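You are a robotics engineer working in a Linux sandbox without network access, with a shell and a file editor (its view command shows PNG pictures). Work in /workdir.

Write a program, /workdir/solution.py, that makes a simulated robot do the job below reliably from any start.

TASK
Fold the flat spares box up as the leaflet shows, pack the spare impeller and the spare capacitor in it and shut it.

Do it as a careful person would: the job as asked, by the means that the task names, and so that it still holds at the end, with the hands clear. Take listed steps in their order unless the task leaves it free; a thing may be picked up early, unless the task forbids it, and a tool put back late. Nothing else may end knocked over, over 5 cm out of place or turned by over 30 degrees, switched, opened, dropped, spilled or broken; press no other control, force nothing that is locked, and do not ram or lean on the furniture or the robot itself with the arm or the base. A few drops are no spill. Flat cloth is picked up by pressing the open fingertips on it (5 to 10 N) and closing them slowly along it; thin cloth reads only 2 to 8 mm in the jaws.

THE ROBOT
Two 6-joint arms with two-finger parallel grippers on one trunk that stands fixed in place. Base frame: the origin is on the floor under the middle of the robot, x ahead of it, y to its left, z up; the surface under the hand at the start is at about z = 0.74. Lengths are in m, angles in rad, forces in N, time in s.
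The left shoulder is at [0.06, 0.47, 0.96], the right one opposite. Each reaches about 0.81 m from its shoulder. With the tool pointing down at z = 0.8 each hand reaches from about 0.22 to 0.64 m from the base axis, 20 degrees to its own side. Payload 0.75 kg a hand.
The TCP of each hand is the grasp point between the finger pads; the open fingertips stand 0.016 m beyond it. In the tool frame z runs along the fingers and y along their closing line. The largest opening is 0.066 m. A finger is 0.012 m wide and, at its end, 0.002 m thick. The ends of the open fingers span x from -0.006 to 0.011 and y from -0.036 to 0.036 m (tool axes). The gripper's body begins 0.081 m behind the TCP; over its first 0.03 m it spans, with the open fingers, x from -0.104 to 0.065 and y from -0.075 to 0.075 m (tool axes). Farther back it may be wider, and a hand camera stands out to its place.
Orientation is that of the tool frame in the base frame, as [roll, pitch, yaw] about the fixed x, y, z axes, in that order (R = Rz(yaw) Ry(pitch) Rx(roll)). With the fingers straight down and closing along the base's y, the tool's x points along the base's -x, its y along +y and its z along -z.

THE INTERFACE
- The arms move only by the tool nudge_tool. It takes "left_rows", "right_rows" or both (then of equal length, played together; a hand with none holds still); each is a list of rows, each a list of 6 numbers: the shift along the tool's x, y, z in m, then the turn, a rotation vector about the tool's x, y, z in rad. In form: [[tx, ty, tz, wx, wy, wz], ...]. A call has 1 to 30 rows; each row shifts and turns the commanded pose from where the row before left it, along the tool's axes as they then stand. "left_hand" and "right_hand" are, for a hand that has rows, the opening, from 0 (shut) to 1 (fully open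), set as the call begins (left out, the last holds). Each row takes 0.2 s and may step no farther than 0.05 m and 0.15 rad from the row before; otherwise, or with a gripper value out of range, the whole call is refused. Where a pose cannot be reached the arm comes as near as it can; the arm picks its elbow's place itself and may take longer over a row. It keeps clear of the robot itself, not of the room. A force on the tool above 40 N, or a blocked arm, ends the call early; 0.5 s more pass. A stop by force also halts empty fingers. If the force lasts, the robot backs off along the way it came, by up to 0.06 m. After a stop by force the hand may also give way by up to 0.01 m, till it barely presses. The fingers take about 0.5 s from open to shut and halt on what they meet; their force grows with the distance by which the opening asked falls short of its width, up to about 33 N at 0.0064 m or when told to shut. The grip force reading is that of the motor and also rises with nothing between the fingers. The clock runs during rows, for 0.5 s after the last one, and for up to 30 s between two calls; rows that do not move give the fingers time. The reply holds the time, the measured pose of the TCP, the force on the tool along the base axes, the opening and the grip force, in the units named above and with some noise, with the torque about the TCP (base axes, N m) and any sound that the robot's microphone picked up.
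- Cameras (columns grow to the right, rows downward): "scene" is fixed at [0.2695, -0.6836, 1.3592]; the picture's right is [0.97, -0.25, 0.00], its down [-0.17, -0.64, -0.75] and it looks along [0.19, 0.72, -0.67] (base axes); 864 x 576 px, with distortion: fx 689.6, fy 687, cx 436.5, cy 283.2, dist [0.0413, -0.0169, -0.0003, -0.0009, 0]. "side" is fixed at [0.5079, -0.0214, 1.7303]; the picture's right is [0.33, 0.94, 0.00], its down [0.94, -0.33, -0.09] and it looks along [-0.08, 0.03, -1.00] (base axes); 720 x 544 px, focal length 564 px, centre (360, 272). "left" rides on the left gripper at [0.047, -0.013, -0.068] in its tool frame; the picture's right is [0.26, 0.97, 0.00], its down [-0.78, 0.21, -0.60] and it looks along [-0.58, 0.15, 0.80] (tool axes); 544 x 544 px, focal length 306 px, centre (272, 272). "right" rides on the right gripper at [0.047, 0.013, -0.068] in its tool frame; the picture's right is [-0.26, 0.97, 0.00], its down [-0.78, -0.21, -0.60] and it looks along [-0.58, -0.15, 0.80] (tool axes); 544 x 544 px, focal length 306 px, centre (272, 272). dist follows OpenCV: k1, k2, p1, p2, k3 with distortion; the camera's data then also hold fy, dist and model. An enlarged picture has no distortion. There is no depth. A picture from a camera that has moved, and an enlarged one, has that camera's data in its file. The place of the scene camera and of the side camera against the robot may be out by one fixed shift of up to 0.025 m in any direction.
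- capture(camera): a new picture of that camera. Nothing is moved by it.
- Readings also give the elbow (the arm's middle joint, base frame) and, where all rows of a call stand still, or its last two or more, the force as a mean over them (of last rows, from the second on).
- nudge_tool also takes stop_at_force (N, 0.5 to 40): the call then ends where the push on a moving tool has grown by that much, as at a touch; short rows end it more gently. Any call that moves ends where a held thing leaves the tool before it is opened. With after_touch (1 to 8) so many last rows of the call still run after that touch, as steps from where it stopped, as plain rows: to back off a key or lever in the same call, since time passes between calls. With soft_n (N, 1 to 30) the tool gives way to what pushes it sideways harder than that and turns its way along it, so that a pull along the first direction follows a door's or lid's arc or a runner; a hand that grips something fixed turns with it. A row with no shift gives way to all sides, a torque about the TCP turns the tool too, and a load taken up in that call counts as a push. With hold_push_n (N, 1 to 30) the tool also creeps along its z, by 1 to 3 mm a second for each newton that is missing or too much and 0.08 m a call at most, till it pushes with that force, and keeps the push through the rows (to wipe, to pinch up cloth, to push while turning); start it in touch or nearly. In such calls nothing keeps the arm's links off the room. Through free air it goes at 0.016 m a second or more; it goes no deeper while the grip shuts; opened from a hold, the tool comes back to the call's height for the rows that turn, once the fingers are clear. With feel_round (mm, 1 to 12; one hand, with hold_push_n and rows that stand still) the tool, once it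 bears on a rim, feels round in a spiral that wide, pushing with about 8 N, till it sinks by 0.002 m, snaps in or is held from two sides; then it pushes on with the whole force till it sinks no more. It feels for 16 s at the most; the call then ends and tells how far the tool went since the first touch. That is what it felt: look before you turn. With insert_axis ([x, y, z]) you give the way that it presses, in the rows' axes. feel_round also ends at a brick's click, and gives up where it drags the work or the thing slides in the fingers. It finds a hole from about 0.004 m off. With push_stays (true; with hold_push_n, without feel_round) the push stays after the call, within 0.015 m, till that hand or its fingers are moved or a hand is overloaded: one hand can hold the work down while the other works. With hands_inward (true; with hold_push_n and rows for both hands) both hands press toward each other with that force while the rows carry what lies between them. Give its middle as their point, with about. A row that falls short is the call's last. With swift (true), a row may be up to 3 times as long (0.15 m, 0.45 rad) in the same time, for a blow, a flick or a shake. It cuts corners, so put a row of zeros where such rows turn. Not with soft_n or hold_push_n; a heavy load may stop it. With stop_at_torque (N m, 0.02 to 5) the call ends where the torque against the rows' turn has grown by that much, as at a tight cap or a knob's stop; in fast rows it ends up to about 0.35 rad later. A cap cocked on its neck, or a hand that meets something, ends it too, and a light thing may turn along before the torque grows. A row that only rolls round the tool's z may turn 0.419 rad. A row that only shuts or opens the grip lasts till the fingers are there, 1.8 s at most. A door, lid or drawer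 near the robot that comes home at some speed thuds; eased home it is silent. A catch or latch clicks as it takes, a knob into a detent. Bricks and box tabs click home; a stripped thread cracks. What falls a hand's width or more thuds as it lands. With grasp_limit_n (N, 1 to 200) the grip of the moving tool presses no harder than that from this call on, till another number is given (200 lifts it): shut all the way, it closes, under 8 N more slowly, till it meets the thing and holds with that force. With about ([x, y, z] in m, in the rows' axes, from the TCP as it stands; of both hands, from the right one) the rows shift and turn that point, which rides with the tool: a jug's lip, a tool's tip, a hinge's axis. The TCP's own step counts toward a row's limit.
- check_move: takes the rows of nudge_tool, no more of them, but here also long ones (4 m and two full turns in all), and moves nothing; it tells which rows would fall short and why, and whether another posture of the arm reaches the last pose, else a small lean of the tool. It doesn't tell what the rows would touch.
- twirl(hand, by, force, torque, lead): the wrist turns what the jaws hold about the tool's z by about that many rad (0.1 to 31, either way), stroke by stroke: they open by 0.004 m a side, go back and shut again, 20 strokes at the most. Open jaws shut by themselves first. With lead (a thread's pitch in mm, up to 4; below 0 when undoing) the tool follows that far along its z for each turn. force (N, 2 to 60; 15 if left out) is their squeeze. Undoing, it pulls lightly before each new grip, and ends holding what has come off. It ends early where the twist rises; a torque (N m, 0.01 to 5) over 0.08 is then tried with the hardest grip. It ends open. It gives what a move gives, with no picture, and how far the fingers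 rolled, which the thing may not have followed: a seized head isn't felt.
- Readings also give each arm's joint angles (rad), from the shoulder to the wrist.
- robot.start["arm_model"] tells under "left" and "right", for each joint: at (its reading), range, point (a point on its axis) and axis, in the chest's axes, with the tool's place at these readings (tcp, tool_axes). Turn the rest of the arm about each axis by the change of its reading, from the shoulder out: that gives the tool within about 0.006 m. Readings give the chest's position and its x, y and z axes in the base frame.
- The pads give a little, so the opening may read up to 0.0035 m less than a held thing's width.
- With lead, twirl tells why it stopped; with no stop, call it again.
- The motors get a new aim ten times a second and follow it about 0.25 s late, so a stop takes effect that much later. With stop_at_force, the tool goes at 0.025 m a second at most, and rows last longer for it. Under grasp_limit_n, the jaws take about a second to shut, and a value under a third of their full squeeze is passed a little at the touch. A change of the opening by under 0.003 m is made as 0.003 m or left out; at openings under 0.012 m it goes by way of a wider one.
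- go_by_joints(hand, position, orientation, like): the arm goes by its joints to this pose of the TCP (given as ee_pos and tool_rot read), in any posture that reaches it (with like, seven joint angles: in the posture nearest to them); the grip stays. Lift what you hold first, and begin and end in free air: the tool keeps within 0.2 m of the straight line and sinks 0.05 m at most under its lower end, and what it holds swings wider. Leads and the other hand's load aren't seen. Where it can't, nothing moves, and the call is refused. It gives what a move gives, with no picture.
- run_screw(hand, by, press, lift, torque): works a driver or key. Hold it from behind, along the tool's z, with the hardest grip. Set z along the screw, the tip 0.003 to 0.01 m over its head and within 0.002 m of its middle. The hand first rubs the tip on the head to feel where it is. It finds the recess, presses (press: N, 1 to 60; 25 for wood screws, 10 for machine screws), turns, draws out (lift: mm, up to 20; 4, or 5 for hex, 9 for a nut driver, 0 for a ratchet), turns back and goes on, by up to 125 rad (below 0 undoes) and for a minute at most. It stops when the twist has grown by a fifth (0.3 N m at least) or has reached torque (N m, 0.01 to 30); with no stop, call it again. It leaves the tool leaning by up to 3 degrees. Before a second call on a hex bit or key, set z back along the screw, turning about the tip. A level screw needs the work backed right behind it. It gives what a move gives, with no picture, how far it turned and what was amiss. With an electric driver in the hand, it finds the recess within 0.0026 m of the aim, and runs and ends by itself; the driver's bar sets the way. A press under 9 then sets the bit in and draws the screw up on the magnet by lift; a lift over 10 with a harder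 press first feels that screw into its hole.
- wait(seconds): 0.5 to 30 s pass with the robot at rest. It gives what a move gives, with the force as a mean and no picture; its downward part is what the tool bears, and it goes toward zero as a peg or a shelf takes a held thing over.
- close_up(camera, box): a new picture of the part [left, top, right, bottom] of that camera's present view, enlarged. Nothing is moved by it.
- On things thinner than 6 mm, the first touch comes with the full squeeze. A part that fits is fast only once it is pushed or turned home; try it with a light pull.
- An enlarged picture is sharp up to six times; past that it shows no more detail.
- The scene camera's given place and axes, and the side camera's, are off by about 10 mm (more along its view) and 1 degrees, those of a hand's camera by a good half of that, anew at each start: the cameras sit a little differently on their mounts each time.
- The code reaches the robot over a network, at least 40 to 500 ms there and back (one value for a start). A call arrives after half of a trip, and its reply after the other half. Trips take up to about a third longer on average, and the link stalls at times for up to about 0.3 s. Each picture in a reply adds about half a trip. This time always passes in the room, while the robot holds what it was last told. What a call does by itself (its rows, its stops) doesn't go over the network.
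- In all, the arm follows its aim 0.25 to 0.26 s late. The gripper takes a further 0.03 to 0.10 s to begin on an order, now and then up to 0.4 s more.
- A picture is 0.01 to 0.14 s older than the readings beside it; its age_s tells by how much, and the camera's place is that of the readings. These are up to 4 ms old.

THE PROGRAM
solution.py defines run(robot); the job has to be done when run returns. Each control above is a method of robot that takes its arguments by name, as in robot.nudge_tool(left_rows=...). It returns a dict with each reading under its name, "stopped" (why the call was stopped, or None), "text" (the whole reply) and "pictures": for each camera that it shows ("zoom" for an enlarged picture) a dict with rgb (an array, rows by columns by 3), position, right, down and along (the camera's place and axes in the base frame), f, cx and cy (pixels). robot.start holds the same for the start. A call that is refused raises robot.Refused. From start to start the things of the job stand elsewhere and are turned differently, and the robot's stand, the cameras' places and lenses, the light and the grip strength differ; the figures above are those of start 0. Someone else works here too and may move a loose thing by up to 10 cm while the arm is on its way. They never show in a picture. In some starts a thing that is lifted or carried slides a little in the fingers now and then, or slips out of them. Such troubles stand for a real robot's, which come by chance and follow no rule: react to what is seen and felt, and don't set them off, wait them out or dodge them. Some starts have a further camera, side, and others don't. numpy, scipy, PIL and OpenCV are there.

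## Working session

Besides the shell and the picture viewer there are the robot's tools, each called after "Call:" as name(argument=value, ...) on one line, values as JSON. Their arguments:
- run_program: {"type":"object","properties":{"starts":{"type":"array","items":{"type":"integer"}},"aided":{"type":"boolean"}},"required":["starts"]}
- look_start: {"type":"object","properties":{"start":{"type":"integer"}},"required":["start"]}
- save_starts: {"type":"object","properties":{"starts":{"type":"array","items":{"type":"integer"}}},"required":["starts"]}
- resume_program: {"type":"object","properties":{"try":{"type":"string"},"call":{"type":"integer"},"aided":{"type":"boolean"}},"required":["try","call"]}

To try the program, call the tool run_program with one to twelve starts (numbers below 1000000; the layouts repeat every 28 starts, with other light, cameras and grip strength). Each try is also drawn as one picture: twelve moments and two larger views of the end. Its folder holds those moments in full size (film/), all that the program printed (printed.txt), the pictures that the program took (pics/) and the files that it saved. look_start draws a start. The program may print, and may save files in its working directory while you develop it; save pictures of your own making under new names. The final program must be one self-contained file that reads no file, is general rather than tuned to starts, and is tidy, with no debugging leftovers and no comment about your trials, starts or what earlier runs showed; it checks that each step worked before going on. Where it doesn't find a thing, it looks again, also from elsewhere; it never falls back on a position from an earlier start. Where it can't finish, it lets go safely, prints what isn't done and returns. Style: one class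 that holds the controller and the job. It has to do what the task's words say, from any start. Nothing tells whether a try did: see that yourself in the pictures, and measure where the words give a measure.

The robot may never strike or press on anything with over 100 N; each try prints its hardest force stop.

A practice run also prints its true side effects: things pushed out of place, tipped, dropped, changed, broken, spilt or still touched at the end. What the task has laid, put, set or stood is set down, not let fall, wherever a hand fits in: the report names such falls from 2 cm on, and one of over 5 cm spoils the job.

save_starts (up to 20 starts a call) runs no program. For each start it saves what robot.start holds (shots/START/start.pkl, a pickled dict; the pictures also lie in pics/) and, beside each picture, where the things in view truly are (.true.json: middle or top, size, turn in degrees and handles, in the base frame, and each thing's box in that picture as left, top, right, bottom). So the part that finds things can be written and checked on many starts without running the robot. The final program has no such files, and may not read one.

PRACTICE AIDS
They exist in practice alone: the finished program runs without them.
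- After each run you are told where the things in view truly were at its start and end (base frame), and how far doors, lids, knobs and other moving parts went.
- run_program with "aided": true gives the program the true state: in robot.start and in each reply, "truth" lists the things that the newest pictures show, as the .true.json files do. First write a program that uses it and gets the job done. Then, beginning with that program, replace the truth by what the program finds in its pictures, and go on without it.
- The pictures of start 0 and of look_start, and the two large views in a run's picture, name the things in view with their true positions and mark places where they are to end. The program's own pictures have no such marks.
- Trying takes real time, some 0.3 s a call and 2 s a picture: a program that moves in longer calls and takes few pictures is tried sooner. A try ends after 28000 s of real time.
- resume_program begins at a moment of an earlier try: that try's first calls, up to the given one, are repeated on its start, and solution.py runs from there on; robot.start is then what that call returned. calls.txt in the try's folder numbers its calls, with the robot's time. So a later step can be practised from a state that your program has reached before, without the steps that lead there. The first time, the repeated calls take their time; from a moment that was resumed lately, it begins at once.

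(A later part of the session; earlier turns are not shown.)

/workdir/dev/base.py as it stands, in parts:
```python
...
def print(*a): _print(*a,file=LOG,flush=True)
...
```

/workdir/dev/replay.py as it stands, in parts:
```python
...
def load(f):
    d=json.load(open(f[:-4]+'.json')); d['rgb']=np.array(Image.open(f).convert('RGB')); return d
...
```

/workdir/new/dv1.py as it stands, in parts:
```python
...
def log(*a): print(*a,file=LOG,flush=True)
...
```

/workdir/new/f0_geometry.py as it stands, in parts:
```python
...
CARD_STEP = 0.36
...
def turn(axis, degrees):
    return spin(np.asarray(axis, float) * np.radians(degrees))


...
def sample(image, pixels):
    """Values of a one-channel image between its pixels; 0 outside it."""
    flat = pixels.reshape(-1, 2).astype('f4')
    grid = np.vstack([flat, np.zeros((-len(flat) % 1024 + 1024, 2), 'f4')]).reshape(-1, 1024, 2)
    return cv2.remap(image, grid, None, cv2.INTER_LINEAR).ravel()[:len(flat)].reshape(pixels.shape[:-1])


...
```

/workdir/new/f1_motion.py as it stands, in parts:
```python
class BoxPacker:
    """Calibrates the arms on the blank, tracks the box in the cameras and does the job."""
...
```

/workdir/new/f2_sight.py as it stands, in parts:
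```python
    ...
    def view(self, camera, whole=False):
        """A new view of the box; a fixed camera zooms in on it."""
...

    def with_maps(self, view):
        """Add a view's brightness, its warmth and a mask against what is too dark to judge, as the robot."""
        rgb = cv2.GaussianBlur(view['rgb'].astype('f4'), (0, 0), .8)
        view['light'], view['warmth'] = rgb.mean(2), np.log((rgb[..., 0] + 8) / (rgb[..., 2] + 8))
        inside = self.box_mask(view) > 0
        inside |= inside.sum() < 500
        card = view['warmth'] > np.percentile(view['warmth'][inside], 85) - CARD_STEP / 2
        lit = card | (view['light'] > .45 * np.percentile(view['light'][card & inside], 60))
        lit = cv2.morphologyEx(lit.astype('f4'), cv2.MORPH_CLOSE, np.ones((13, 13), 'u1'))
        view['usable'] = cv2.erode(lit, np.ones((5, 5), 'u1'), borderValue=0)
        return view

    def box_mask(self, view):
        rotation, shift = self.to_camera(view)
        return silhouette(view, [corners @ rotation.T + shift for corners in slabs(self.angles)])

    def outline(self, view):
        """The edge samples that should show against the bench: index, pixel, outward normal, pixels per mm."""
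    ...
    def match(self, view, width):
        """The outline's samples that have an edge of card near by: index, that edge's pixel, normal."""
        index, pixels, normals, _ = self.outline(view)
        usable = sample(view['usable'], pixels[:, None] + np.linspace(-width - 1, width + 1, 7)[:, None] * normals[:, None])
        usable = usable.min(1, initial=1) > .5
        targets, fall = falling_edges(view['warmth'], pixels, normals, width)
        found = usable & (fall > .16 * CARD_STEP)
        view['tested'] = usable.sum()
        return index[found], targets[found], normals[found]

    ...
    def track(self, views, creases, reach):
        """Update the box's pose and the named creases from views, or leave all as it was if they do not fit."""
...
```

Call:
run_program(starts=[29,39,43], aided=true)

```text
start 29: the program ran to its end; ended at 613 s after 381 calls; force stops 0; side effects: none; picture: runs/085_start29/film.png
truly, at the start (base frame, m): flat spares box middle [0.464, -0.022, 0.741], turned -12.0 degrees; spare impeller middle [0.411, -0.302, 0.752], turned 77.0 degrees; flat spares box inside top [0.464, -0.021, 0.743], turned -12.0 degrees; spare capacitor middle [0.381, 0.312, 0.752], turned 75.0 degrees; flat spares box left front ear middle [0.325, -0.097, 0.741], turned to -0.0 degrees (shut 90.0, open 0.0); flat spares box wall top middle [0.437, -0.146, 0.741], turned to -0.0 degrees (shut 90.0, open 0.0); flat spares box inner wall middle [0.431, -0.172, 0.741], turned to 0.0 degrees (shut 90.0, open 0.0); flat spares box front wall middle [0.442, -0.12, 0.741], turned to -0.0 degrees (shut 90.0, open 0.0); flat spares box left side middle [0.347, 0.004, 0.741], turned to 0.0 degrees (shut 90.0, open 0.0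); flat spares box left back ear middle [0.368, 0.101, 0.741], turned to 0.0 degrees (shut 90.0, open 0.0); flat spares box left lid wing middle [0.399, 0.195, 0.741], turned to 0.0 degrees (shut 90.0, open 0.0); flat spares box right front ear middle [0.559, -0.148, 0.741], turned to -0.0 degrees (shut 90.0, open 0.0); flat spares box back wall middle [0.485, 0.076, 0.741], turned to -0.0 degrees (shut 90.0, open 0.0); flat spares box lid middle [0.506, 0.168, 0.741], turned to 0.0 degrees (shut 90.0, open 0.0); flat spares box right side middle [0.581, -0.048, 0.741], turned to 0.0 degrees (shut 90.0, open 0.0); flat spares box lid flap middle [0.525, 0.257, 0.741], turned to 0.0 degrees (shut 90.0, open 0.0)
truly, at the end (base frame, m): flat spares box middle [0.39, -0.118, 0.741], turned 1.0 degrees; spare impeller middle [0.515, -0.424, 0.752], turned 77.0 degrees; flat spares box inside top [0.39, -0.117, 0.743], turned 1.0 degrees; spare capacitor middle [0.506, 0.432, 0.752], turned 76.0 degrees; flat spares box wall top middle [0.391, -0.192, 0.789], turned to 88.0 degrees (shut 90.0, open 0.0); flat spares box left front ear middle [0.323, -0.192, 0.765], turned to 89.6 degrees (shut 90.0, open 0.0); flat spares box front wall middle [0.391, -0.195, 0.765], turned to 89.4 degrees (shut 90.0, open 0.0); flat spares box inner wall middle [0.391, -0.188, 0.766], turned to 91.2 degrees (shut 90.0, open 0.0); flat spares box right front ear middle [0.458, -0.191, 0.765], turned to 89.6 degrees (shut 90.0, open 0.0); flat spares box lid flap middle [0.387, 0.167, 0.742], turned to 0.2 degrees (shut 90.0, open 0.0); flat spares box left side middle [0.293, -0.119, 0.765], turned to 89.6 degrees (shut 90.0, open 0.0); flat spares box right side middle [0.487, -0.118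, 0.765], turned to 89.2 degrees (shut 90.0, open 0.0); flat spares box left lid wing middle [0.278, 0.079, 0.742], turned to 0.9 degrees (shut 90.0, open 0.0); flat spares box lid middle [0.388, 0.077, 0.741], turned to -0.0 degrees (shut 90.0, open 0.0); flat spares box left back ear middle [0.319, -0.046, 0.765], turned to 90.7 degrees (shut 90.0, open 0.0); flat spares box right back ear middle [0.46, -0.045, 0.765], turned to 89.8 degrees (shut 90.0, open 0.0)
truly, parts that move: flat spares box left front ear turns from 90 (shut) to 0 (open) degrees: -0 at the start, -61 to 159.7 on the way, 89.6 at the end; flat spares box wall top turns from 90 (shut) to 0 (open) degrees: -0 at the start, -0 to 98.9 on the way, 88 at the end; flat spares box inner wall turns from 90 (shut) to 0 (open) degrees: 0 at the start, 0 to 109.8 on the way, 91.2 at the end; flat spares box front wall turns from 90 (shut) to 0 (open) degrees: -0 at the start, -0 to 90.8 on the way, 89.4 at the end; flat spares box left side turns from 90 (shut) to 0 (open) degrees: 0 at the start, -0.9 to 155.3 on the way, 89.6 at the end; flat spares box left back ear turns from 90 (shut) to 0 (open) degrees: 0 at the start, -61 to 159.5 on the way, 90.7 at the end; flat spares box left lid wing turns from 90 (shut) to 0 (open) degrees: 0 at the start, 0 to 1 on the way, 0.9 at the end; flat spares box right front ear turns from 90 (shut) to 0 (open) degrees: -0 at the start, -75.7 to 158.2 on the way, 89.6 at the end
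Stopped: the right hand cannot reach far enough. Not done: folding the wings and the flap, raising the back wall, packing the spares, shutting the lid.

start 39: the program ran to its end; ended at 987 s after 582 calls; force stops 0; side effects: none; picture: runs/085_start39/film.png
truly, at the start (base frame, m): flat spares box middle [0.429, 0.008, 0.741], turned 33.0 degrees; spare impeller middle [0.508, -0.303, 0.752], turned -179.0 degrees; flat spares box inside top [0.428, 0.009, 0.743], turned 33.0 degrees; spare capacitor middle [0.515, 0.335, 0.752], turned 176.0 degrees; flat spares box left front ear middle [0.383, -0.143, 0.741], turned to -0.0 degrees (shut 90.0, open 0.0); flat spares box left side middle [0.328, -0.057, 0.741], turned to 0.0 degrees (shut 90.0, open 0.0); flat spares box lid middle [0.324, 0.172, 0.741], turned to -0.0 degrees (shut 90.0, open 0.0); flat spares box back wall middle [0.375, 0.092, 0.741], turned to -0.0 degrees (shut 90.0, open 0.0); flat spares box left lid wing middle [0.23, 0.116, 0.741], turned to 0.0 degrees (shut 90.0, open 0.0); flat spares box lid flap middle [0.276, 0.248, 0.741], turned to 0.0 degrees (shut 90.0, open 0.0); flat spares box right lid wing middle [0.415, 0.234, 0.741], turned to 0.0 degrees (shut 90.0, open 0.0); flat spares box left back ear middle [0.275, 0.027, 0.741], turned to 0.0 degrees (shut 90.0, open 0.0); flat spares box front wall middle [0.483, -0.077, 0.741], turned to -0.0 degrees (shut 90.0, open 0.0); flat spares box wall top middle [0.498, -0.1, 0.741], turned to -0.0 degrees (shut 90.0, open 0.0); flat spares box right back ear middle [0.477, 0.156, 0.741], turned to 0.0 degrees (shut 90.0, open 0.0); flat spares box inner wall middle [0.512, -0.122, 0.741], turned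 to -0.0 degrees (shut 90.0, open 0.0)
truly, at the end (base frame, m): flat spares box middle [0.394, -0.093, 0.741], turned -1.0 degrees; spare impeller middle [0.419, -0.095, 0.755], turned -180.0 degrees; flat spares box inside top [0.394, -0.091, 0.743], turned -1.0 degrees; spare capacitor middle [0.337, -0.094, 0.755], turned 177.0 degrees; flat spares box wall top middle [0.393, -0.166, 0.789], turned to 86.5 degrees (shut 90.0, open 0.0); flat spares box left front ear middle [0.325, -0.165, 0.765], turned to 89.6 degrees (shut 90.0, open 0.0); flat spares box front wall middle [0.393, -0.17, 0.765], turned to 89.4 degrees (shut 90.0, open 0.0); flat spares box inner wall middle [0.393, -0.162, 0.766], turned to 92.6 degrees (shut 90.0, open 0.0); flat spares box lid flap middle [0.393, -0.158, 0.766], turned to 85.7 degrees (shut 90.0, open 0.0); flat spares box right front ear middle [0.46, -0.168, 0.765], turned to 89.6 degrees (shut 90.0, open 0.0); flat spares box lid middle [0.395, -0.086, 0.787], turned to 93.9 degrees (shut 90.0, open 0.0); flat spares box left side middle [0.298, -0.091, 0.765], turned to 89.4 degrees (shut 90.0, open 0.0); flat spares box left lid wing middle [0.304, -0.086, 0.769], turned to 95.1 degrees (shut 90.0, open 0.0); flat spares box right lid wing middle [0.483, -0.09, 0.769], turned to 99.7 degrees (shut 90.0, open 0.0); flat spares box right side middle [0.491, -0.095, 0.765], turned to 89.4 degrees (shut 90.0, open 0.0); flat spares box left back ear middle [0.326, -0.018, 0.765], turned to 89.4 degrees (shut 90.0, open 0.0)
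truly, parts that move: flat spares box left front ear turns from 90 (shut) to 0 (open) degrees: -0 at the start, -60.1 to 159.4 on the way, 89.6 at the end; flat spares box left side turns from 90 (shut) to 0 (open) degrees: 0 at the start, -1 to 155 on the way, 89.4 at the end; flat spares box lid turns from 90 (shut) to 0 (open) degrees: -0 at the start, -0.6 to 93.9 on the way, 93.9 at the end; flat spares box back wall turns from 90 (shut) to 0 (open) degrees: -0 at the start, -0.9 to 90.5 on the way, 87.4 at the end; flat spares box left lid wing turns from 90 (shut) to 0 (open) degrees: 0 at the start, 0 to 164 on the way, 95.1 at the end; flat spares box lid flap turns from 90 (shut) to 0 (open) degrees: 0 at the start, 0 to 113.4 on the way, 85.7 at the end; flat spares box right lid wing turns from 90 (shut) to 0 (open) degrees: 0 at the start, 0 to 172 on the way, 99.7 at the end; flat spares box left back ear turns from 90 (shut) to 0 (open) degrees: 0 at the start, -60 to 159.7 on the way, 89.4 at the end
The box is folded, packed and shut.

start 43: the program ran to its end; ended at 1060 s after 583 calls; force stops 0; side effects: none; picture: runs/085_start43/film.png
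truly, at the start (base frame, m): flat spares box middle [0.385, -0.11, 0.741], turned 168.0 degrees; spare impeller middle [0.486, -0.492, 0.752], turned 178.0 degrees; flat spares box inside top [0.384, -0.112, 0.743], turned 168.0 degrees; spare capacitor middle [0.587, 0.236, 0.752], turned 134.0 degrees; flat spares box right front ear middle [0.288, 0.015, 0.741], turned to -0.0 degrees (shut 90.0, open 0.0); flat spares box back wall middle [0.364, -0.208, 0.741], turned to -0.0 degrees (shut 90.0, open 0.0); flat spares box right side middle [0.267, -0.085, 0.741], turned to -0.0 degrees (shut 90.0, open 0.0); flat spares box lid middle [0.344, -0.301, 0.741], turned to -0.0 degrees (shut 90.0, open 0.0); flat spares box front wall middle [0.405, -0.012, 0.741], turned to -0.0 degrees (shut 90.0, open 0.0); flat spares box wall top middle [0.411, 0.014, 0.741], turned to -0.0 degrees (shut 90.0, open 0.0); flat spares box inner wall middle [0.416, 0.04, 0.741], turned to 0.0 degrees (shut 90.0, open 0.0); flat spares box right back ear middle [0.247, -0.183, 0.741], turned to 0.0 degrees (shut 90.0, open 0.0); flat spares box right lid wing middle [0.236, -0.281, 0.741], turned to 0.0 degrees (shut 90.0, open 0.0); flat spares box left back ear middle [0.481, -0.232, 0.741], turned to 0.0 degrees (shut 90.0, open 0.0); flat spares box left lid wing middle [0.451, -0.327, 0.741], turned to 0.0 degrees (shut 90.0, open 0.0); flat spares box lid flap middle [0.325, -0.39, 0.741], turned to 0.0 degrees (shut 90.0, open 0.0)
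truly, at the end (base frame, m): flat spares box middle [0.394, 0.089, 0.741], turned 180.0 degrees; spare impeller middle [0.368, 0.095, 0.755], turned -3.0 degrees; flat spares box inside top [0.394, 0.087, 0.743], turned 180.0 degrees; spare capacitor middle [0.458, 0.09, 0.755], turned 0.0 degrees; flat spares box wall top middle [0.394, 0.162, 0.789], turned to 86.8 degrees (shut 90.0, open 0.0); flat spares box right front ear middle [0.327, 0.162, 0.765], turned to 89.6 degrees (shut 90.0, open 0.0); flat spares box front wall middle [0.394, 0.165, 0.765], turned to 89.4 degrees (shut 90.0, open 0.0); flat spares box inner wall middle [0.394, 0.158, 0.766], turned to 92.3 degrees (shut 90.0, open 0.0); flat spares box lid flap middle [0.394, 0.154, 0.764], turned to 85.1 degrees (shut 90.0, open 0.0); flat spares box left front ear middle [0.462, 0.162, 0.765], turned to 89.6 degrees (shut 90.0, open 0.0); flat spares box lid middle [0.394, 0.082, 0.786], turned to 94.6 degrees (shut 90.0, open 0.0); flat spares box right side middle [0.297, 0.089, 0.765], turned to 89.5 degrees (shut 90.0, open 0.0); flat spares box right lid wing middle [0.304, 0.084, 0.768], turned to 96.3 degrees (shut 90.0, open 0.0); flat spares box left lid wing middle [0.483, 0.084, 0.768], turned to 100.5 degrees (shut 90.0, open 0.0); flat spares box left side middle [0.491, 0.088, 0.765], turned to 89.5 degrees (shut 90.0, open 0.0); flat spares box right back ear middle [0.323, 0.015, 0.765], turned to 89.4 degrees (shut 90.0, open 0.0)
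truly, parts that move: flat spares box right front ear turns from 90 (shut) to 0 (open) degrees: -0 at the start, -59.2 to 160.3 on the way, 89.6 at the end; flat spares box back wall turns from 90 (shut) to 0 (open) degrees: -0 at the start, -1.7 to 90.5 on the way, 87.5 at the end; flat spares box right side turns from 90 (shut) to 0 (open) degrees: -0 at the start, -0.2 to 154.7 on the way, 89.5 at the end; flat spares box lid turns from 90 (shut) to 0 (open) degrees: -0 at the start, -0.6 to 94.6 on the way, 94.6 at the end; flat spares box front wall turns from 90 (shut) to 0 (open) degrees: -0 at the start, -0.2 to 90.8 on the way, 89.4 at the end; flat spares box wall top turns from 90 (shut) to 0 (open) degrees: -0 at the start, -0 to 98.8 on the way, 86.8 at the end; flat spares box inner wall turns from 90 (shut) to 0 (open) degrees: 0 at the start, 0 to 109.4 on the way, 92.3 at the end; flat spares box right back ear turns from 90 (shut) to 0 (open) degrees: 0 at the start, -59.2 to 159.1 on the way, 89.4 at the end
The box is folded, packed and shut.
```

```bash
cd /workdir/runs/085_start29; ls; grep -n "DONE\|calib" log.txt | cut -c1-250; tail -48 log.txt | cut -c1-210; grep -c FAIL log.txt; grep "  see" log.txt | cut -c1-150 | head -60
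```

```text
calls.txt
end.png
film
film.png
log.txt
pics
printed.txt
see194.pkl
see256.pkl
see353.pkl
see357.pkl
solution.py
state_find_blank.pkl
state_fold_back_ears.pkl
state_fold_front_ears.pkl
state_fold_front_wall.pkl
state_fold_sides.pkl
state_make_room.pkl
25:calib True 177/178 145/147 90/92 146/150 162/162 153/158 212/234 95/100 116/128 86/94 84/86 102/113 165/166 90/114 226/226 77/82 74/95 83/100 175/207 287/291 466,-27,739 |  @464,-22,741 -12 0 rel -3,4 slack 1.1
26:DONE find_blank 102 cpu 7
52:DONE make_room 171 cpu 1
134:DONE fold_sides 326 cpu 6
155:DONE fold_front_ears 378 cpu 1
205:DONE fold_front_wall 490 cpu 3
232:DONE fold_back_ears 562 cpu 2
rise:3 r -1,-74,89 e-1,-1,-1 F-1,-1,-6 g65.6/0 |  @391,-16,741 3 0 rel -1,3
DONE fold_front_wall 490 cpu 3
MARK fold_front_wall 295
  see approach:4 300 ok 265/267 41/41 211/281 219/259 moved 0,0 err 2,-3 1.1 ear-=97(90) |  @391,-16,741 3 0 rel -2,3
grip_front_:5 r -1,-72,23 e-1,1,1 F2,2,3 g43.5/0 | 
grip_front_:6 r 0,-73,22 e0,1,0 F-4,-5,5 g8.5/25 | inner=90 @391,-14,742 3 0 rel -1,5
carry:3 r -10,-54,23 e-1,0,1 F-10,-12,2 g8.5/25 |  @383,4,742 1 0 rel -9,23
shift_tray:8 r 0,-73,91 e0,0,-1 F-1,-2,-6 g30.4/0 | top=90 @383,4,742 1 0 rel -2,4
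  see shift_tray:9 308 ok 263/268 39/39 204/274 223/257 moved 0,1 err 2,-3 1.0 ear-=97(90) |  @383,4,742 1 0 rel -2,3
  see approach:4 313 ok 266/268 100/101 205/276 250/263 moved 0,0 err 2,-3 0.9 ear-=97(90) | 
hold_down:4 r 1,-74,58 e1,-1,-1 F1,1,3 g65.5/0 | 
hold_down:5 r 1,-75,50 e1,-2,0 F-4,-3,13 g65.6/0 |  @383,4,741 1 0 rel -2,3
press:6 r 1,-75,50 e1,-1,0 F-3,-3,15 g65.6/1 | front=90
fold_ear:19 l -107,107,87 e1,0,2 F-5,8,0 g47.9/0 | 
fold_ear:20 l -108,109,37 e0,1,2 F1,-2,3 g47.9/0 | 
fold_ear:21 l -109,109,35 e-1,2,0 F-1,1,7 g2.0/25 | rear-=-18
fold_ear:22 l -84,38,37 e0,-2,2 F6,-10,0 g1.9/25 | side-=90 rear-=159 @383,5,742 0 1 rel -2,4
fold_ear:25 l -59,74,37 e2,1,2 F9,-11,-3 g1.9/25 | rear-=92 @383,6,742 1 1 rel -2,5
fold_ear:27 l -59,73,92 e2,1,2 F-1,2,-6 g25.8/0 |  @383,6,742 1 0 rel -2,5
  see fold_ear:29 327 ok 97/100 22/27 260/263 201/248 moved 0,2 err 2,-4 1.1 ear-=97(90) rear-=89(91) |  @383,6,742 1 0 rel -2,4
fold_ear:19 l 108,109,84 e-1,2,-1 F-15,11,0 g47.9/0 | 
fold_ear:20 l 110,109,34 e0,2,-1 F3,-3,3 g47.9/0 | 
fold_ear:21 l 109,109,31 e0,3,-4 F6,-4,3 g2.0/25 | rear+=-21 @383,6,742 0 0 rel -2,4
fold_ear:22 l 80,41,33 e-4,2,-2 F-18,16,0 g1.9/25 | side+=89 rear+=157 @382,7,743 1 1 rel -3,5
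fold_ear:25 l 58,73,33 e-2,1,-2 F12,-13,-4 g2.0/25 | rear+=93 @383,7,742 1 1 rel -2,5
fold_ear:27 l 60,73,92 e0,1,2 F-3,2,-5 g26.0/0 | rear+=90 @384,7,742 1 0 rel -1,5
  see fold_ear:29 338 ok 50/53 22/25 208/225 183/198 moved 0,1 err 1,-3 0.9 ear-=97(90) rear+=93(90) |  @384,7,742 1 0 rel -1,3
rise:3 r 2,-77,88 e2,-1,-2 F-2,-1,-5 g65.5/0 | 
DONE fold_back_ears 562 cpu 2
MARK fold_back_ears 340
  see approach:4 345 ok 206/210 40/41 198/291 196/225 moved 0,0 err 1,-3 1.0 ear-=97(90) | 
grip_front_:5 r -2,-73,21 e-2,0,-1 F4,3,4 g43.5/0 | 
grip_front_:6 r -2,-73,19 e-2,0,-3 F6,7,11 g8.5/25 |  @383,7,741 1 0 rel -2,3
carry:3 r 1,-193,19 e-1,1,-3 F9,8,-4 g8.5/25 |  @388,-111,742 0 0 rel 3,-115
  see approach:4 353 FAIL 66/113 28/39 188/286 185/250 moved 0,0 err 0,-3 0.0 ear-=97(90) |  @388,-113,742 0 0 rel 0,3
  see approach:4 357 FAIL 71/115 28/41 202/311 210/290 moved 0,0 err 0,-3 0.0 ear-=97(90) | 
  see approach:4 363 ok 116/131 112/115 284/319 238/295 moved 1,-3 err 1,-3 1.0 ear-=97(90) |  @388,-116,742 1 0 rel -1,3
  see approach:4 368 ok 64/114 118/119 194/304 167/213 moved 0,-1 err 1,-4 1.1 ear-=97(90) |  @388,-116,742 1 0 rel -1,4
hold_down:4 l -2,91,12 e-2,1,0 F-7,8,4 g0.0/20 | 
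hold_down:5 l -1,89,4 e-1,0,1 F-9,10,13 g0.0/20 |  @390,-118,741 1 0 rel 1,2
press:6 l -1,89,4 e-1,-1,1 F-2,4,16 g0.0/19 | 
press:6 l -1,89,4 e-1,-1,1 F-1,2,19 g0.0/20 | 
GIVE UP RuntimeError('the right hand cannot reach far enough')
let_go:2 l 0,88,5 e0,0,1 F1,1,1 g39.9/0 |  @390,-119,741 1 0 rel 1,1
let_go:3 l 1,90,91 e1,1,1 F-1,1,-5 g39.9/0 |  @390,-118,741 1 0 rel 1,2
let_go:2 r -53,-25,231 e0,0,-1 F2,1,-1 g65.5/0 | 
let_go:3 r -53,-25,256 e0,0,-1 F-1,-1,-6 g65.5/0 | 
|  imp@515,-424,752/77/0 cap@506,432,752/76/0
4
  see approach:4 84 ok 151/158 130/130 178/227 212/250 moved -1,1 err 1,-4 1.1  |  @464,-22,741 -12 0 rel -2,4
  see place_blank:19 92 ok 77/77 37/37 260/274 217/248 moved 13,0 err 1,-3 1.1  |  @407,-7,742 -5 0 rel -1,3
  see approach:4 97 ok 146/149 128/128 216/268 212/246 moved 0,0 err 1,-3 1.1  | 
  see place_blank:19 105 ok 65/70 32/38 258/273 195/243 moved 5,-1 err 1,-4 0.7  |  @399,-7,742 -3 0 rel -1,4
  see approach:4 110 ok 146/149 134/134 238/282 191/242 moved 0,1 err 1,-3 0.7  |  @399,-7,742 -3 0 rel -1,3
  see place_blank:19 118 ok 58/67 36/39 251/277 212/243 moved 5,1 err 1,-3 1.0  |  @399,-6,742 0 0 rel -1,3
  see approach:4 123 ok 90/98 37/41 215/265 250/270 moved 0,1 err 1,-2 0.9  |  @399,-6,742 0 0 rel -1,2
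  see start_side:16 135 ok 89/101 54/54 213/236 222/259 moved -2,-2 err 0,-4 0.9 side+=22(23) |  @426,-8,742 3 0 rel 0,4
  see approach:4 140 ok 105/110 54/54 268/271 217/263 moved 0,0 err 0,-4 0.9  | 
  see start_side:16 152 ok 96/104 27/28 196/254 193/227 moved 12,-2 err 1,-3 0.3 side-=24(23) |  @383,-17,742 1 0 rel -1,3
  see approach:4 158 ok 237/239 54/56 211/243 238/265 moved 1,0 err 2,-2 0.3  |  @383,-17,742 1 0 rel -2,2
  see fold_sides:6 166 ok 224/238 0/0 189/221 251/273 moved 1,1 err 2,-2 0.3  |  @384,-16,741 1 0 rel -2,2
  see fold_side:7 182 ok 92/101 4/4 232/276 242/272 moved 3,-2 err 1,-4 1.1 side-=93(93) ear-=-34(-34) rear-=-34(-34) |  @388,-16,741 1 0 rel -1,4
  see fold_side:7 182 ok 51/97 0/0 180/255 212/263 moved 2,-3 err 0,-5 1.1 side-=18(93) ear-=1(-34) rear-=-2(-34) |  @388,-16,741 1 0 rel 0,5
  see fold_side:7 194 ok 80/106 3/3 175/247 229/268 moved 0,1 err 1,-3 0.7 side+=95(94) ear+=-41(-41) rear+=-41(-42) |  @387,-16,741 1 0 rel -1,3
  see fold_side:7 194 FAIL 36/84 3/3 138/235 172/246 moved 0,0 err 2,-4 1.1 side+=20(94) ear+=0(-41) rear+=0(-42) |  @387,-16,741 1 0 rel -2,4
  see fold_sides:10 199 ok 83/116 70/73 175/239 213/253 moved 0,0 err 1,-3 0.7 side+=95(94) side-=93(93) ear-=-35(-34) rear-=-34(-34) ear+=-41(-41) re
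  see approach:4 204 ok 187/204 75/79 191/285 218/278 moved 0,0 err 1,-3 0.7  | 
  see fold_ear:29 217 ok 124/137 99/99 265/306 261/301 moved 0,-1 err 1,-4 0.8 ear-=97(91) |  @387,-16,742 1 0 rel -1,4
  see fold_ear:29 228 ok 93/106 46/50 250/303 239/276 moved 0,-1 err 1,-4 0.8 ear-=97(91) ear+=88(90) |  @387,-17,742 1 0 rel -1,4
  see fold_front_:4 233 ok 143/151 51/52 189/274 217/277 moved 0,1 err 1,-3 0.8 ear-=97(91) |  @387,-16,742 1 0 rel -1,3
  see approach:4 238 ok 79/83 138/144 260/286 241/267 moved 0,0 err 1,-4 0.7 ear-=97(91) |  @387,-16,742 1 0 rel -1,4
  see raise_front:26 256 ok 4/4 109/119 268/302 244/272 moved 5,2 err 0,-3 0.2 ear-=97(91) front=50(50) top=2(1) inner=2(1) |  @393,-14,741 2 0 rel 0,
  see raise_front:26 256 FAIL 2/3 60/104 226/318 186/270 moved 0,0 err -5,-6 1.7 ear-=97(91) front=0(50) top=0(1) inner=0(1) |  @393,-14,741 2 0 rel 5
  see seat_tabs:18 285 ok 263/266 44/44 212/279 228/264 moved -1,2 err 2,-3 1.1 ear-=97(90) |  @391,-16,741 3 0 rel -2,3
  see seat_tabs:18 285 ok 316/319 13/64 167/287 202/300 moved 0,2 err 2,-2 1.0 ear-=97(90) front=29(89) top=62(82) inner=65(96) | 
  see approach:4 290 ok 255/257 215/225 211/277 203/254 moved 0,0 err 1,-3 1.1 ear-=97(90) |  @391,-16,741 3 0 rel -1,3
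  see approach:4 300 ok 265/267 41/41 211/281 219/259 moved 0,0 err 2,-3 1.1 ear-=97(90) |  @391,-16,741 3 0 rel -2,3
  see shift_tray:9 308 ok 263/268 39/39 204/274 223/257 moved 0,1 err 2,-3 1.0 ear-=97(90) |  @383,4,742 1 0 rel -2,3
  see approach:4 313 ok 266/268 100/101 205/276 250/263 moved 0,0 err 2,-3 0.9 ear-=97(90) | 
  see fold_ear:29 327 ok 97/100 22/27 260/263 201/248 moved 0,2 err 2,-4 1.1 ear-=97(90) rear-=89(91) |  @383,6,742 1 0 rel -2,4
  see fold_ear:29 338 ok 50/53 22/25 208/225 183/198 moved 0,1 err 1,-3 0.9 ear-=97(90) rear+=93(90) |  @384,7,742 1 0 rel -1,3
  see approach:4 345 ok 206/210 40/41 198/291 196/225 moved 0,0 err 1,-3 1.0 ear-=97(90) | 
  see approach:4 353 FAIL 66/113 28/39 188/286 185/250 moved 0,0 err 0,-3 0.0 ear-=97(90) |  @388,-113,742 0 0 rel 0,3
  see approach:4 357 FAIL 71/115 28/41 202/311 210/290 moved 0,0 err 0,-3 0.0 ear-=97(90) | 
  see approach:4 363 ok 116/131 112/115 284/319 238/295 moved 1,-3 err 1,-3 1.0 ear-=97(90) |  @388,-116,742 1 0 rel -1,3
  see approach:4 368 ok 64/114 118/119 194/304 167/213 moved 0,-1 err 1,-4 1.1 ear-=97(90) |  @388,-116,742 1 0 rel -1,4
```

View /workdir/runs/085_start29/film.png

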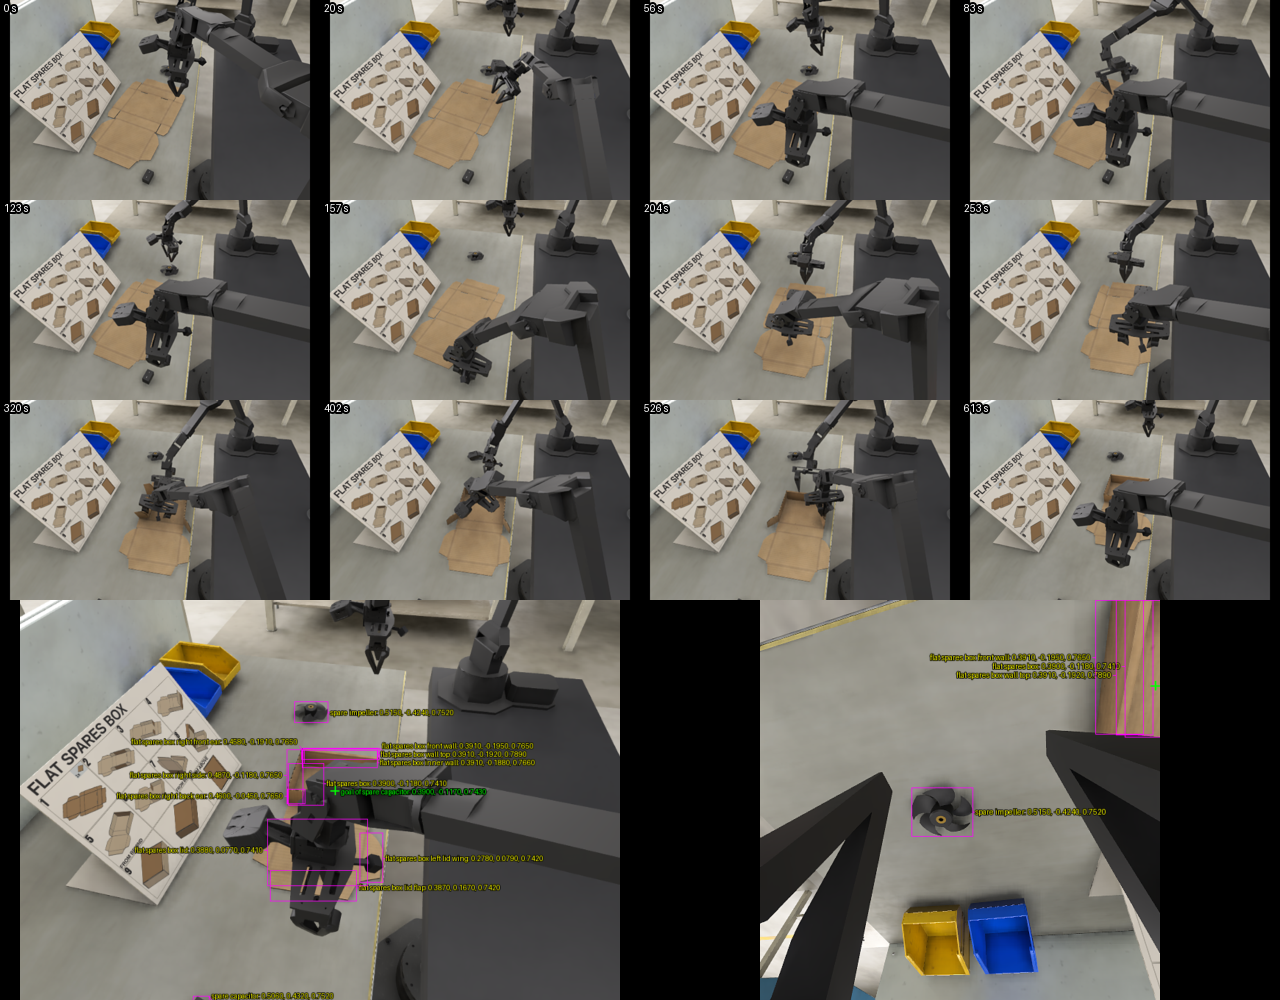

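```bash
cd /workdir; cat > dev/seev.py <<'E'
"""seev.py see.pkl : refit and draw fitted (green), missed (red), off (yellow) edge samples."""
import sys,glob,pickle,numpy as np
from PIL import Image
exec(''.join(open(f).read() for f in sorted(glob.glob('/workdir/new/f[0-8]_*.py'))))
class R: pass
r=R(); r.start=pickle.load(open('/workdir/shots/5/start.pkl','rb')); s=BoxPacker(r)
views,s.origin,s.axes,s.angles,s.rig,creases,T=pickle.load(open(sys.argv[1],'rb')); s.table=s.origin[2]
for v in views: v['slack']=np.zeros(6)
s.fits=lambda v:True
print(s.track(views,creases,0),[(v['fitted'],v['tested']) for v in views],s.origin)
ims=[]
for v in views:
    k=800/v['rgb'].shape[1]; im=cv2.resize(v['rgb'],None,fx=k,fy=k); idx,px,n,_=s.outline(v); i2,t,_=s.match(v,2.5); d=dict(zip(i2,t))
    us=sample(v['usable'],px[:,None]+np.linspace(-3.5,3.5,7)[:,None]*n[:,None]).min(1,initial=1)>.5
    for i,p,u in zip(idx,px,us):
        c=(0,0,255) if not u else (255,0,0) if i not in d else (0,255,0) if np.linalg.norm(d[i]-p)<1.5 else (255,255,0)
        cv2.circle(im,tuple(((p+.5)*k).astype(int)),2,c,-1)
    ims.append(np.pad(im,((0,800-im.shape[0]),(0,0),(0,0))) if im.shape[0]<=800 else im[:800])
while len(ims)<4: ims.append(0*ims[0])
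Image.fromarray(np.vstack([np.hstack(ims[:2]),np.hstack(ims[2:4])])).save('/workdir/tmp/m.png')
E
python dev/seev.py runs/085_start29/see353.pkl
```

```text
True [(np.int64(66), np.int64(113)), (np.int64(28), np.int64(39)), (np.int64(188), np.int64(286)), (np.int64(185), np.int64(250))] [ 387.87144561 -115.88577703  738.82279652]
```

View /workdir/tmp/m.png

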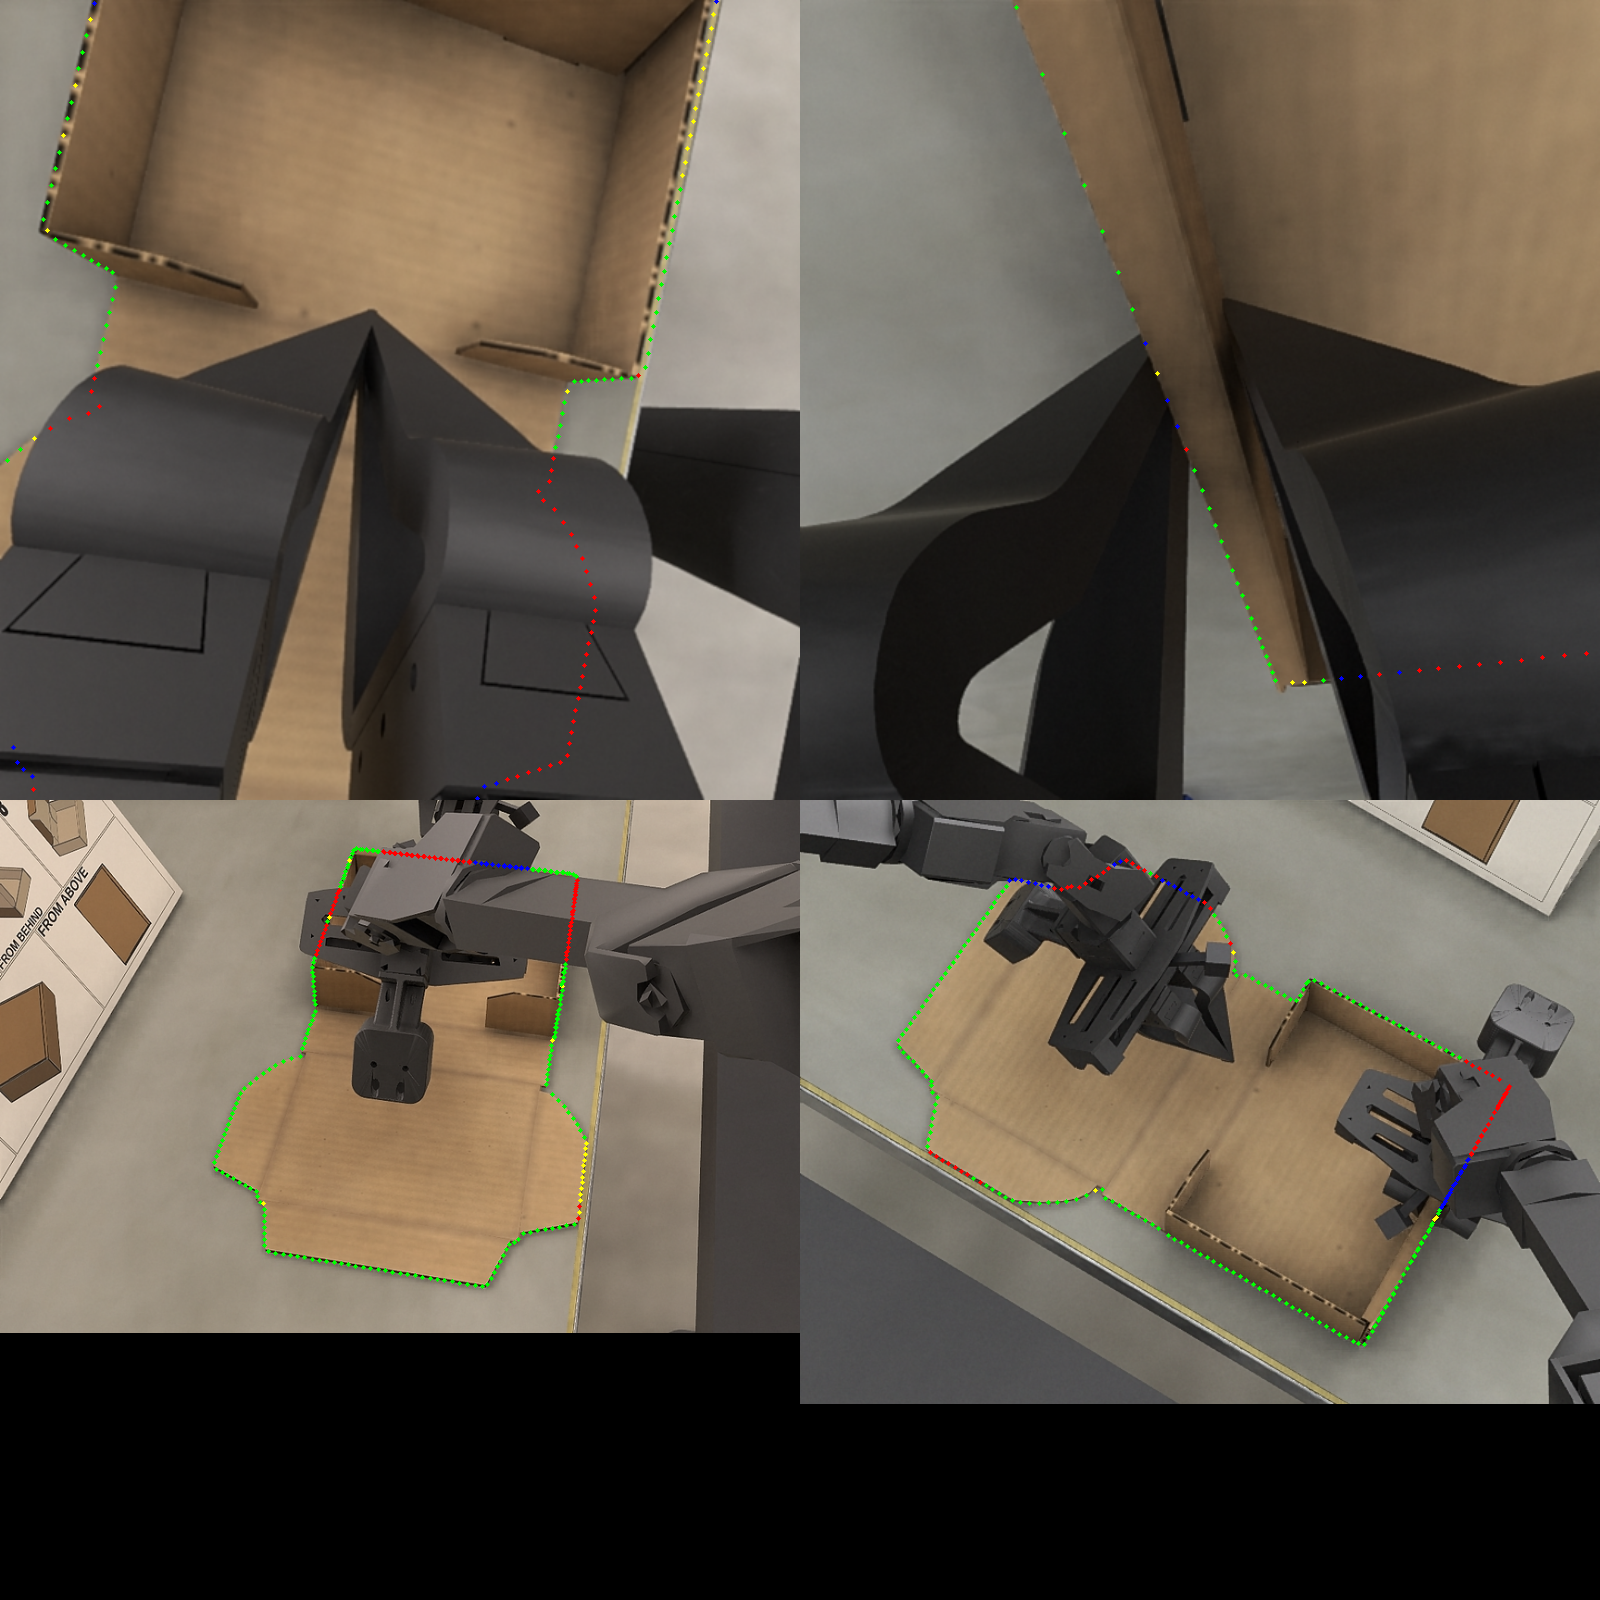

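```bash
cd /workdir; for d in $(ls -d runs/0[5-8]*); do n=$(ls $d/see*.pkl 2>/dev/null | wc -l); [ $n -gt 0 ] && echo -n "$d:$n "; done; echo; nproc; free -g | head -2; df -h /workdir | tail -1
```

```text
runs/051_start5:25 runs/052_start5:2 runs/059_start5:24 runs/060_start5:12 runs/061_start5:1 runs/062_start5:1 runs/070_start5:2 runs/072_start0:2 runs/072_start4:11 runs/072_start6:4 runs/072_start9:3 runs/074_start1:5 runs/074_start12:5 runs/074_start13:9 runs/074_start15:4 runs/074_start17:3 runs/074_start19:3 runs/074_start2:5 runs/074_start7:10 runs/075_start10:7 runs/075_start11:6 runs/075_start14:4 runs/075_start18:3 runs/075_start3:8 runs/075_start5:7 runs/075_start7:3 runs/075_start8:6 runs/077_start10:7 runs/077_start13:11 runs/077_start15:4 runs/077_start18:7 runs/077_start2:6 runs/077_start3:6 runs/077_start6:6 runs/077_start8:6 runs/081_start18:3 runs/085_start29:4 runs/085_start39:4 runs/085_start43:5 
2
               total        used        free      shared  buff/cache   available
Mem:               3           0           3           0           0           3
/dev/vda        252G   13G   69G  17% /
```

```bash
cd /workdir/new; python - <<'E'
p='f2_sight.py'; s=open(p).read()
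a=s.index("    def with_maps(self, view):"); b=s.index("    def box_mask(")
s=s[:a]+'''    def with_maps(self, view):
        """Add a view's brightness and warmth, and masks of what is light enough to judge and of what cannot be the robot."""
        rgb = cv2.GaussianBlur(view['rgb'].astype('f4'), (0, 0), .8)
        view['light'], view['warmth'] = rgb.mean(2), np.log((rgb[..., 0] + 8) / (rgb[..., 2] + 8))
        inside = self.box_mask(view) > 0
        inside |= inside.sum() < 500
        card = view['warmth'] > np.percentile(view['warmth'][inside], 85) - CARD_STEP / 2
        for name, share in (('usable', .45), ('plain', .7)):
            lit = card | (view['light'] > share * np.percentile(view['light'][card & inside], 60))
            lit = cv2.morphologyEx(lit.astype('f4'), cv2.MORPH_CLOSE, np.ones((13, 13), 'u1'))
            view[name] = cv2.erode(lit, np.ones((5, 5), 'u1'), borderValue=0)
        return view

'''+s[b:]
s=s.replace("""        view['tested'] = usable.sum()
""","""        view['tested'] = (found | usable & (sample(view['plain'], pixels) > .5)).sum()
""")
open(p,'w').write(s)
E
cd ..; cat > tmp/ratio.py <<'E'
import sys,glob,pickle,numpy as np
src=''.join(open(f).read() for f in sorted(glob.glob('/workdir/new/f[0-8]_*.py')))
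src=src.replace("        view['tested'] = ","        view['old']=usable.sum()\n        view['tested'] = ")
exec(src); cv2.setNumThreads(1)
class R: pass
r=R(); r.start=pickle.load(open('/workdir/shots/5/start.pkl','rb')); s=BoxPacker(r); s.fits=lambda v:True
rng=np.random.default_rng(int(sys.argv[1])); out=[]
files=sorted(glob.glob('runs/07[2-9]*/see*.pkl')+glob.glob('runs/08*/see*.pkl'))[int(sys.argv[1])::2]
for f in files:
    views,o,ax,A,s.rig,creases,T=pickle.load(open(f,'rb'))
    if not T or len(views)>4: continue
    A={k:(T.get(k,v) if k in creases else v) for k,v in A.items()}; s.table=o[2]
    def tr(o,ax,reach,vs):
        s.origin,s.axes,s.angles=o.copy(),ax.copy(),dict(A)
        for v in vs: v['slack']=np.zeros(6)
        ok=s.track(vs,{k:2. for k in creases},reach); F=sum(v['fitted'] for v in vs)
        return ok,F,F/max(1,sum(v['old'] for v in vs)),F/max(1,sum(v['tested'] for v in vs))
    s.origin,s.axes,s.angles=o,ax,A; views=[s.with_maps(v) for v in views]
    good=tr(o,ax,0,views); o1,ax1=s.origin.copy(),s.axes.copy(); v3=[v for v in views if v['camera']!='side']
    out.append(('good',f,*good)); out.append(('good3',f,*tr(o1,ax1,0,v3)))
    for k in range(4):
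        a=rng.choice([0,90,180,270,rng.uniform(0,360)]); d=turn(Z,a)@X*rng.uniform(20,70); vs=v3 if k%2 else views
        res=tr(o1+ax1@d,ax1@turn(Z,rng.normal()*2),0,vs)
        if res[0] and np.linalg.norm(s.origin-o1)>6: out.append(('bad3' if k%2 else 'bad',f,*res,np.linalg.norm(s.origin-o1)))
pickle.dump(out,open(f'tmp/ratio{sys.argv[1]}.pkl','wb'))
E
time (python tmp/ratio.py 0 & python tmp/ratio.py 1; wait); python - <<'E'
import pickle,numpy as np
out=pickle.load(open('/workdir/tmp/ratio0.pkl','rb'))+pickle.load(open('/workdir/tmp/ratio1.pkl','rb'))
for k in ('good','good3','bad','bad3'):
    a=np.array([o[4:6] for o in out if o[0]==k and o[2]]); q=[0,2,5,10,50] if k[0]=='g' else [50,90,95,98,100]
    print(k,len(a),'old',np.percentile(a[:,0],q).round(2),'new',np.percentile(a[:,1],q).round(2))
for o in sorted([o for o in out if o[0][0]=='g'],key=lambda o:o[5])[:14]: print(o[0],o[1],o[2],o[3],round(o[4],2),round(o[5],2))
for o in sorted([o for o in out if o[0][0]=='b'],key=lambda o:-o[5])[:10]: print(o[0],o[1],o[3],round(o[4],2),round(o[5],2),round(o[6]))
E
```

```text
good 155 old [0.18 0.27 0.3  0.53 0.84] new [0.21 0.3  0.34 0.6  0.89]
good3 156 old [0.19 0.25 0.41 0.55 0.81] new [0.2  0.27 0.45 0.61 0.91]
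bad 63 old [0.24 0.76 0.79 0.82 0.83] new [0.26 0.82 0.87 0.88 0.88]
bad3 39 old [0.25 0.56 0.9  0.9  0.9 ] new [0.3  0.57 0.95 0.97 0.97]
good3 runs/077_start18/see259.pkl True 116 0.19 0.2
good runs/074_start1/see092.pkl False 128 0.2 0.21
good runs/075_start11/see093.pkl True 137 0.18 0.21
good3 runs/074_start1/see092.pkl False 80 0.2 0.21
good runs/074_start7/see585.pkl False 122 0.22 0.24
good runs/077_start18/see259.pkl True 203 0.24 0.25
good3 runs/077_start18/see310.pkl True 121 0.22 0.25
good runs/074_start7/see687.pkl False 125 0.23 0.25
good runs/074_start7/see636.pkl False 126 0.22 0.25
good3 runs/081_start18/see276.pkl True 152 0.25 0.26
good3 runs/077_start18/see263.pkl True 177 0.26 0.27
good runs/074_start7/see632.pkl False 104 0.25 0.27
good runs/074_start7/see683.pkl False 103 0.25 0.28
good runs/074_start7/see581.pkl False 105 0.25 0.28
bad3 runs/075_start3/see601.pkl 224 0.9 0.97 44
bad3 runs/075_start3/see696.pkl 224 0.9 0.97 55
bad3 runs/075_start3/see648.pkl 245 0.9 0.95 33
bad runs/074_start7/see683.pkl 297 0.79 0.88 55
bad runs/085_start39/see093.pkl 586 0.83 0.88 16
bad runs/085_start39/see093.pkl 582 0.83 0.88 16
bad runs/074_start7/see636.pkl 421 0.8 0.87 55
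bad runs/074_start7/see632.pkl 286 0.78 0.85 55
bad runs/074_start7/see687.pkl 426 0.79 0.85 55
bad runs/074_start7/see581.pkl 277 0.78 0.84 56
real	1m56.724s
user	3m45.254s
sys	0m3.108s
```

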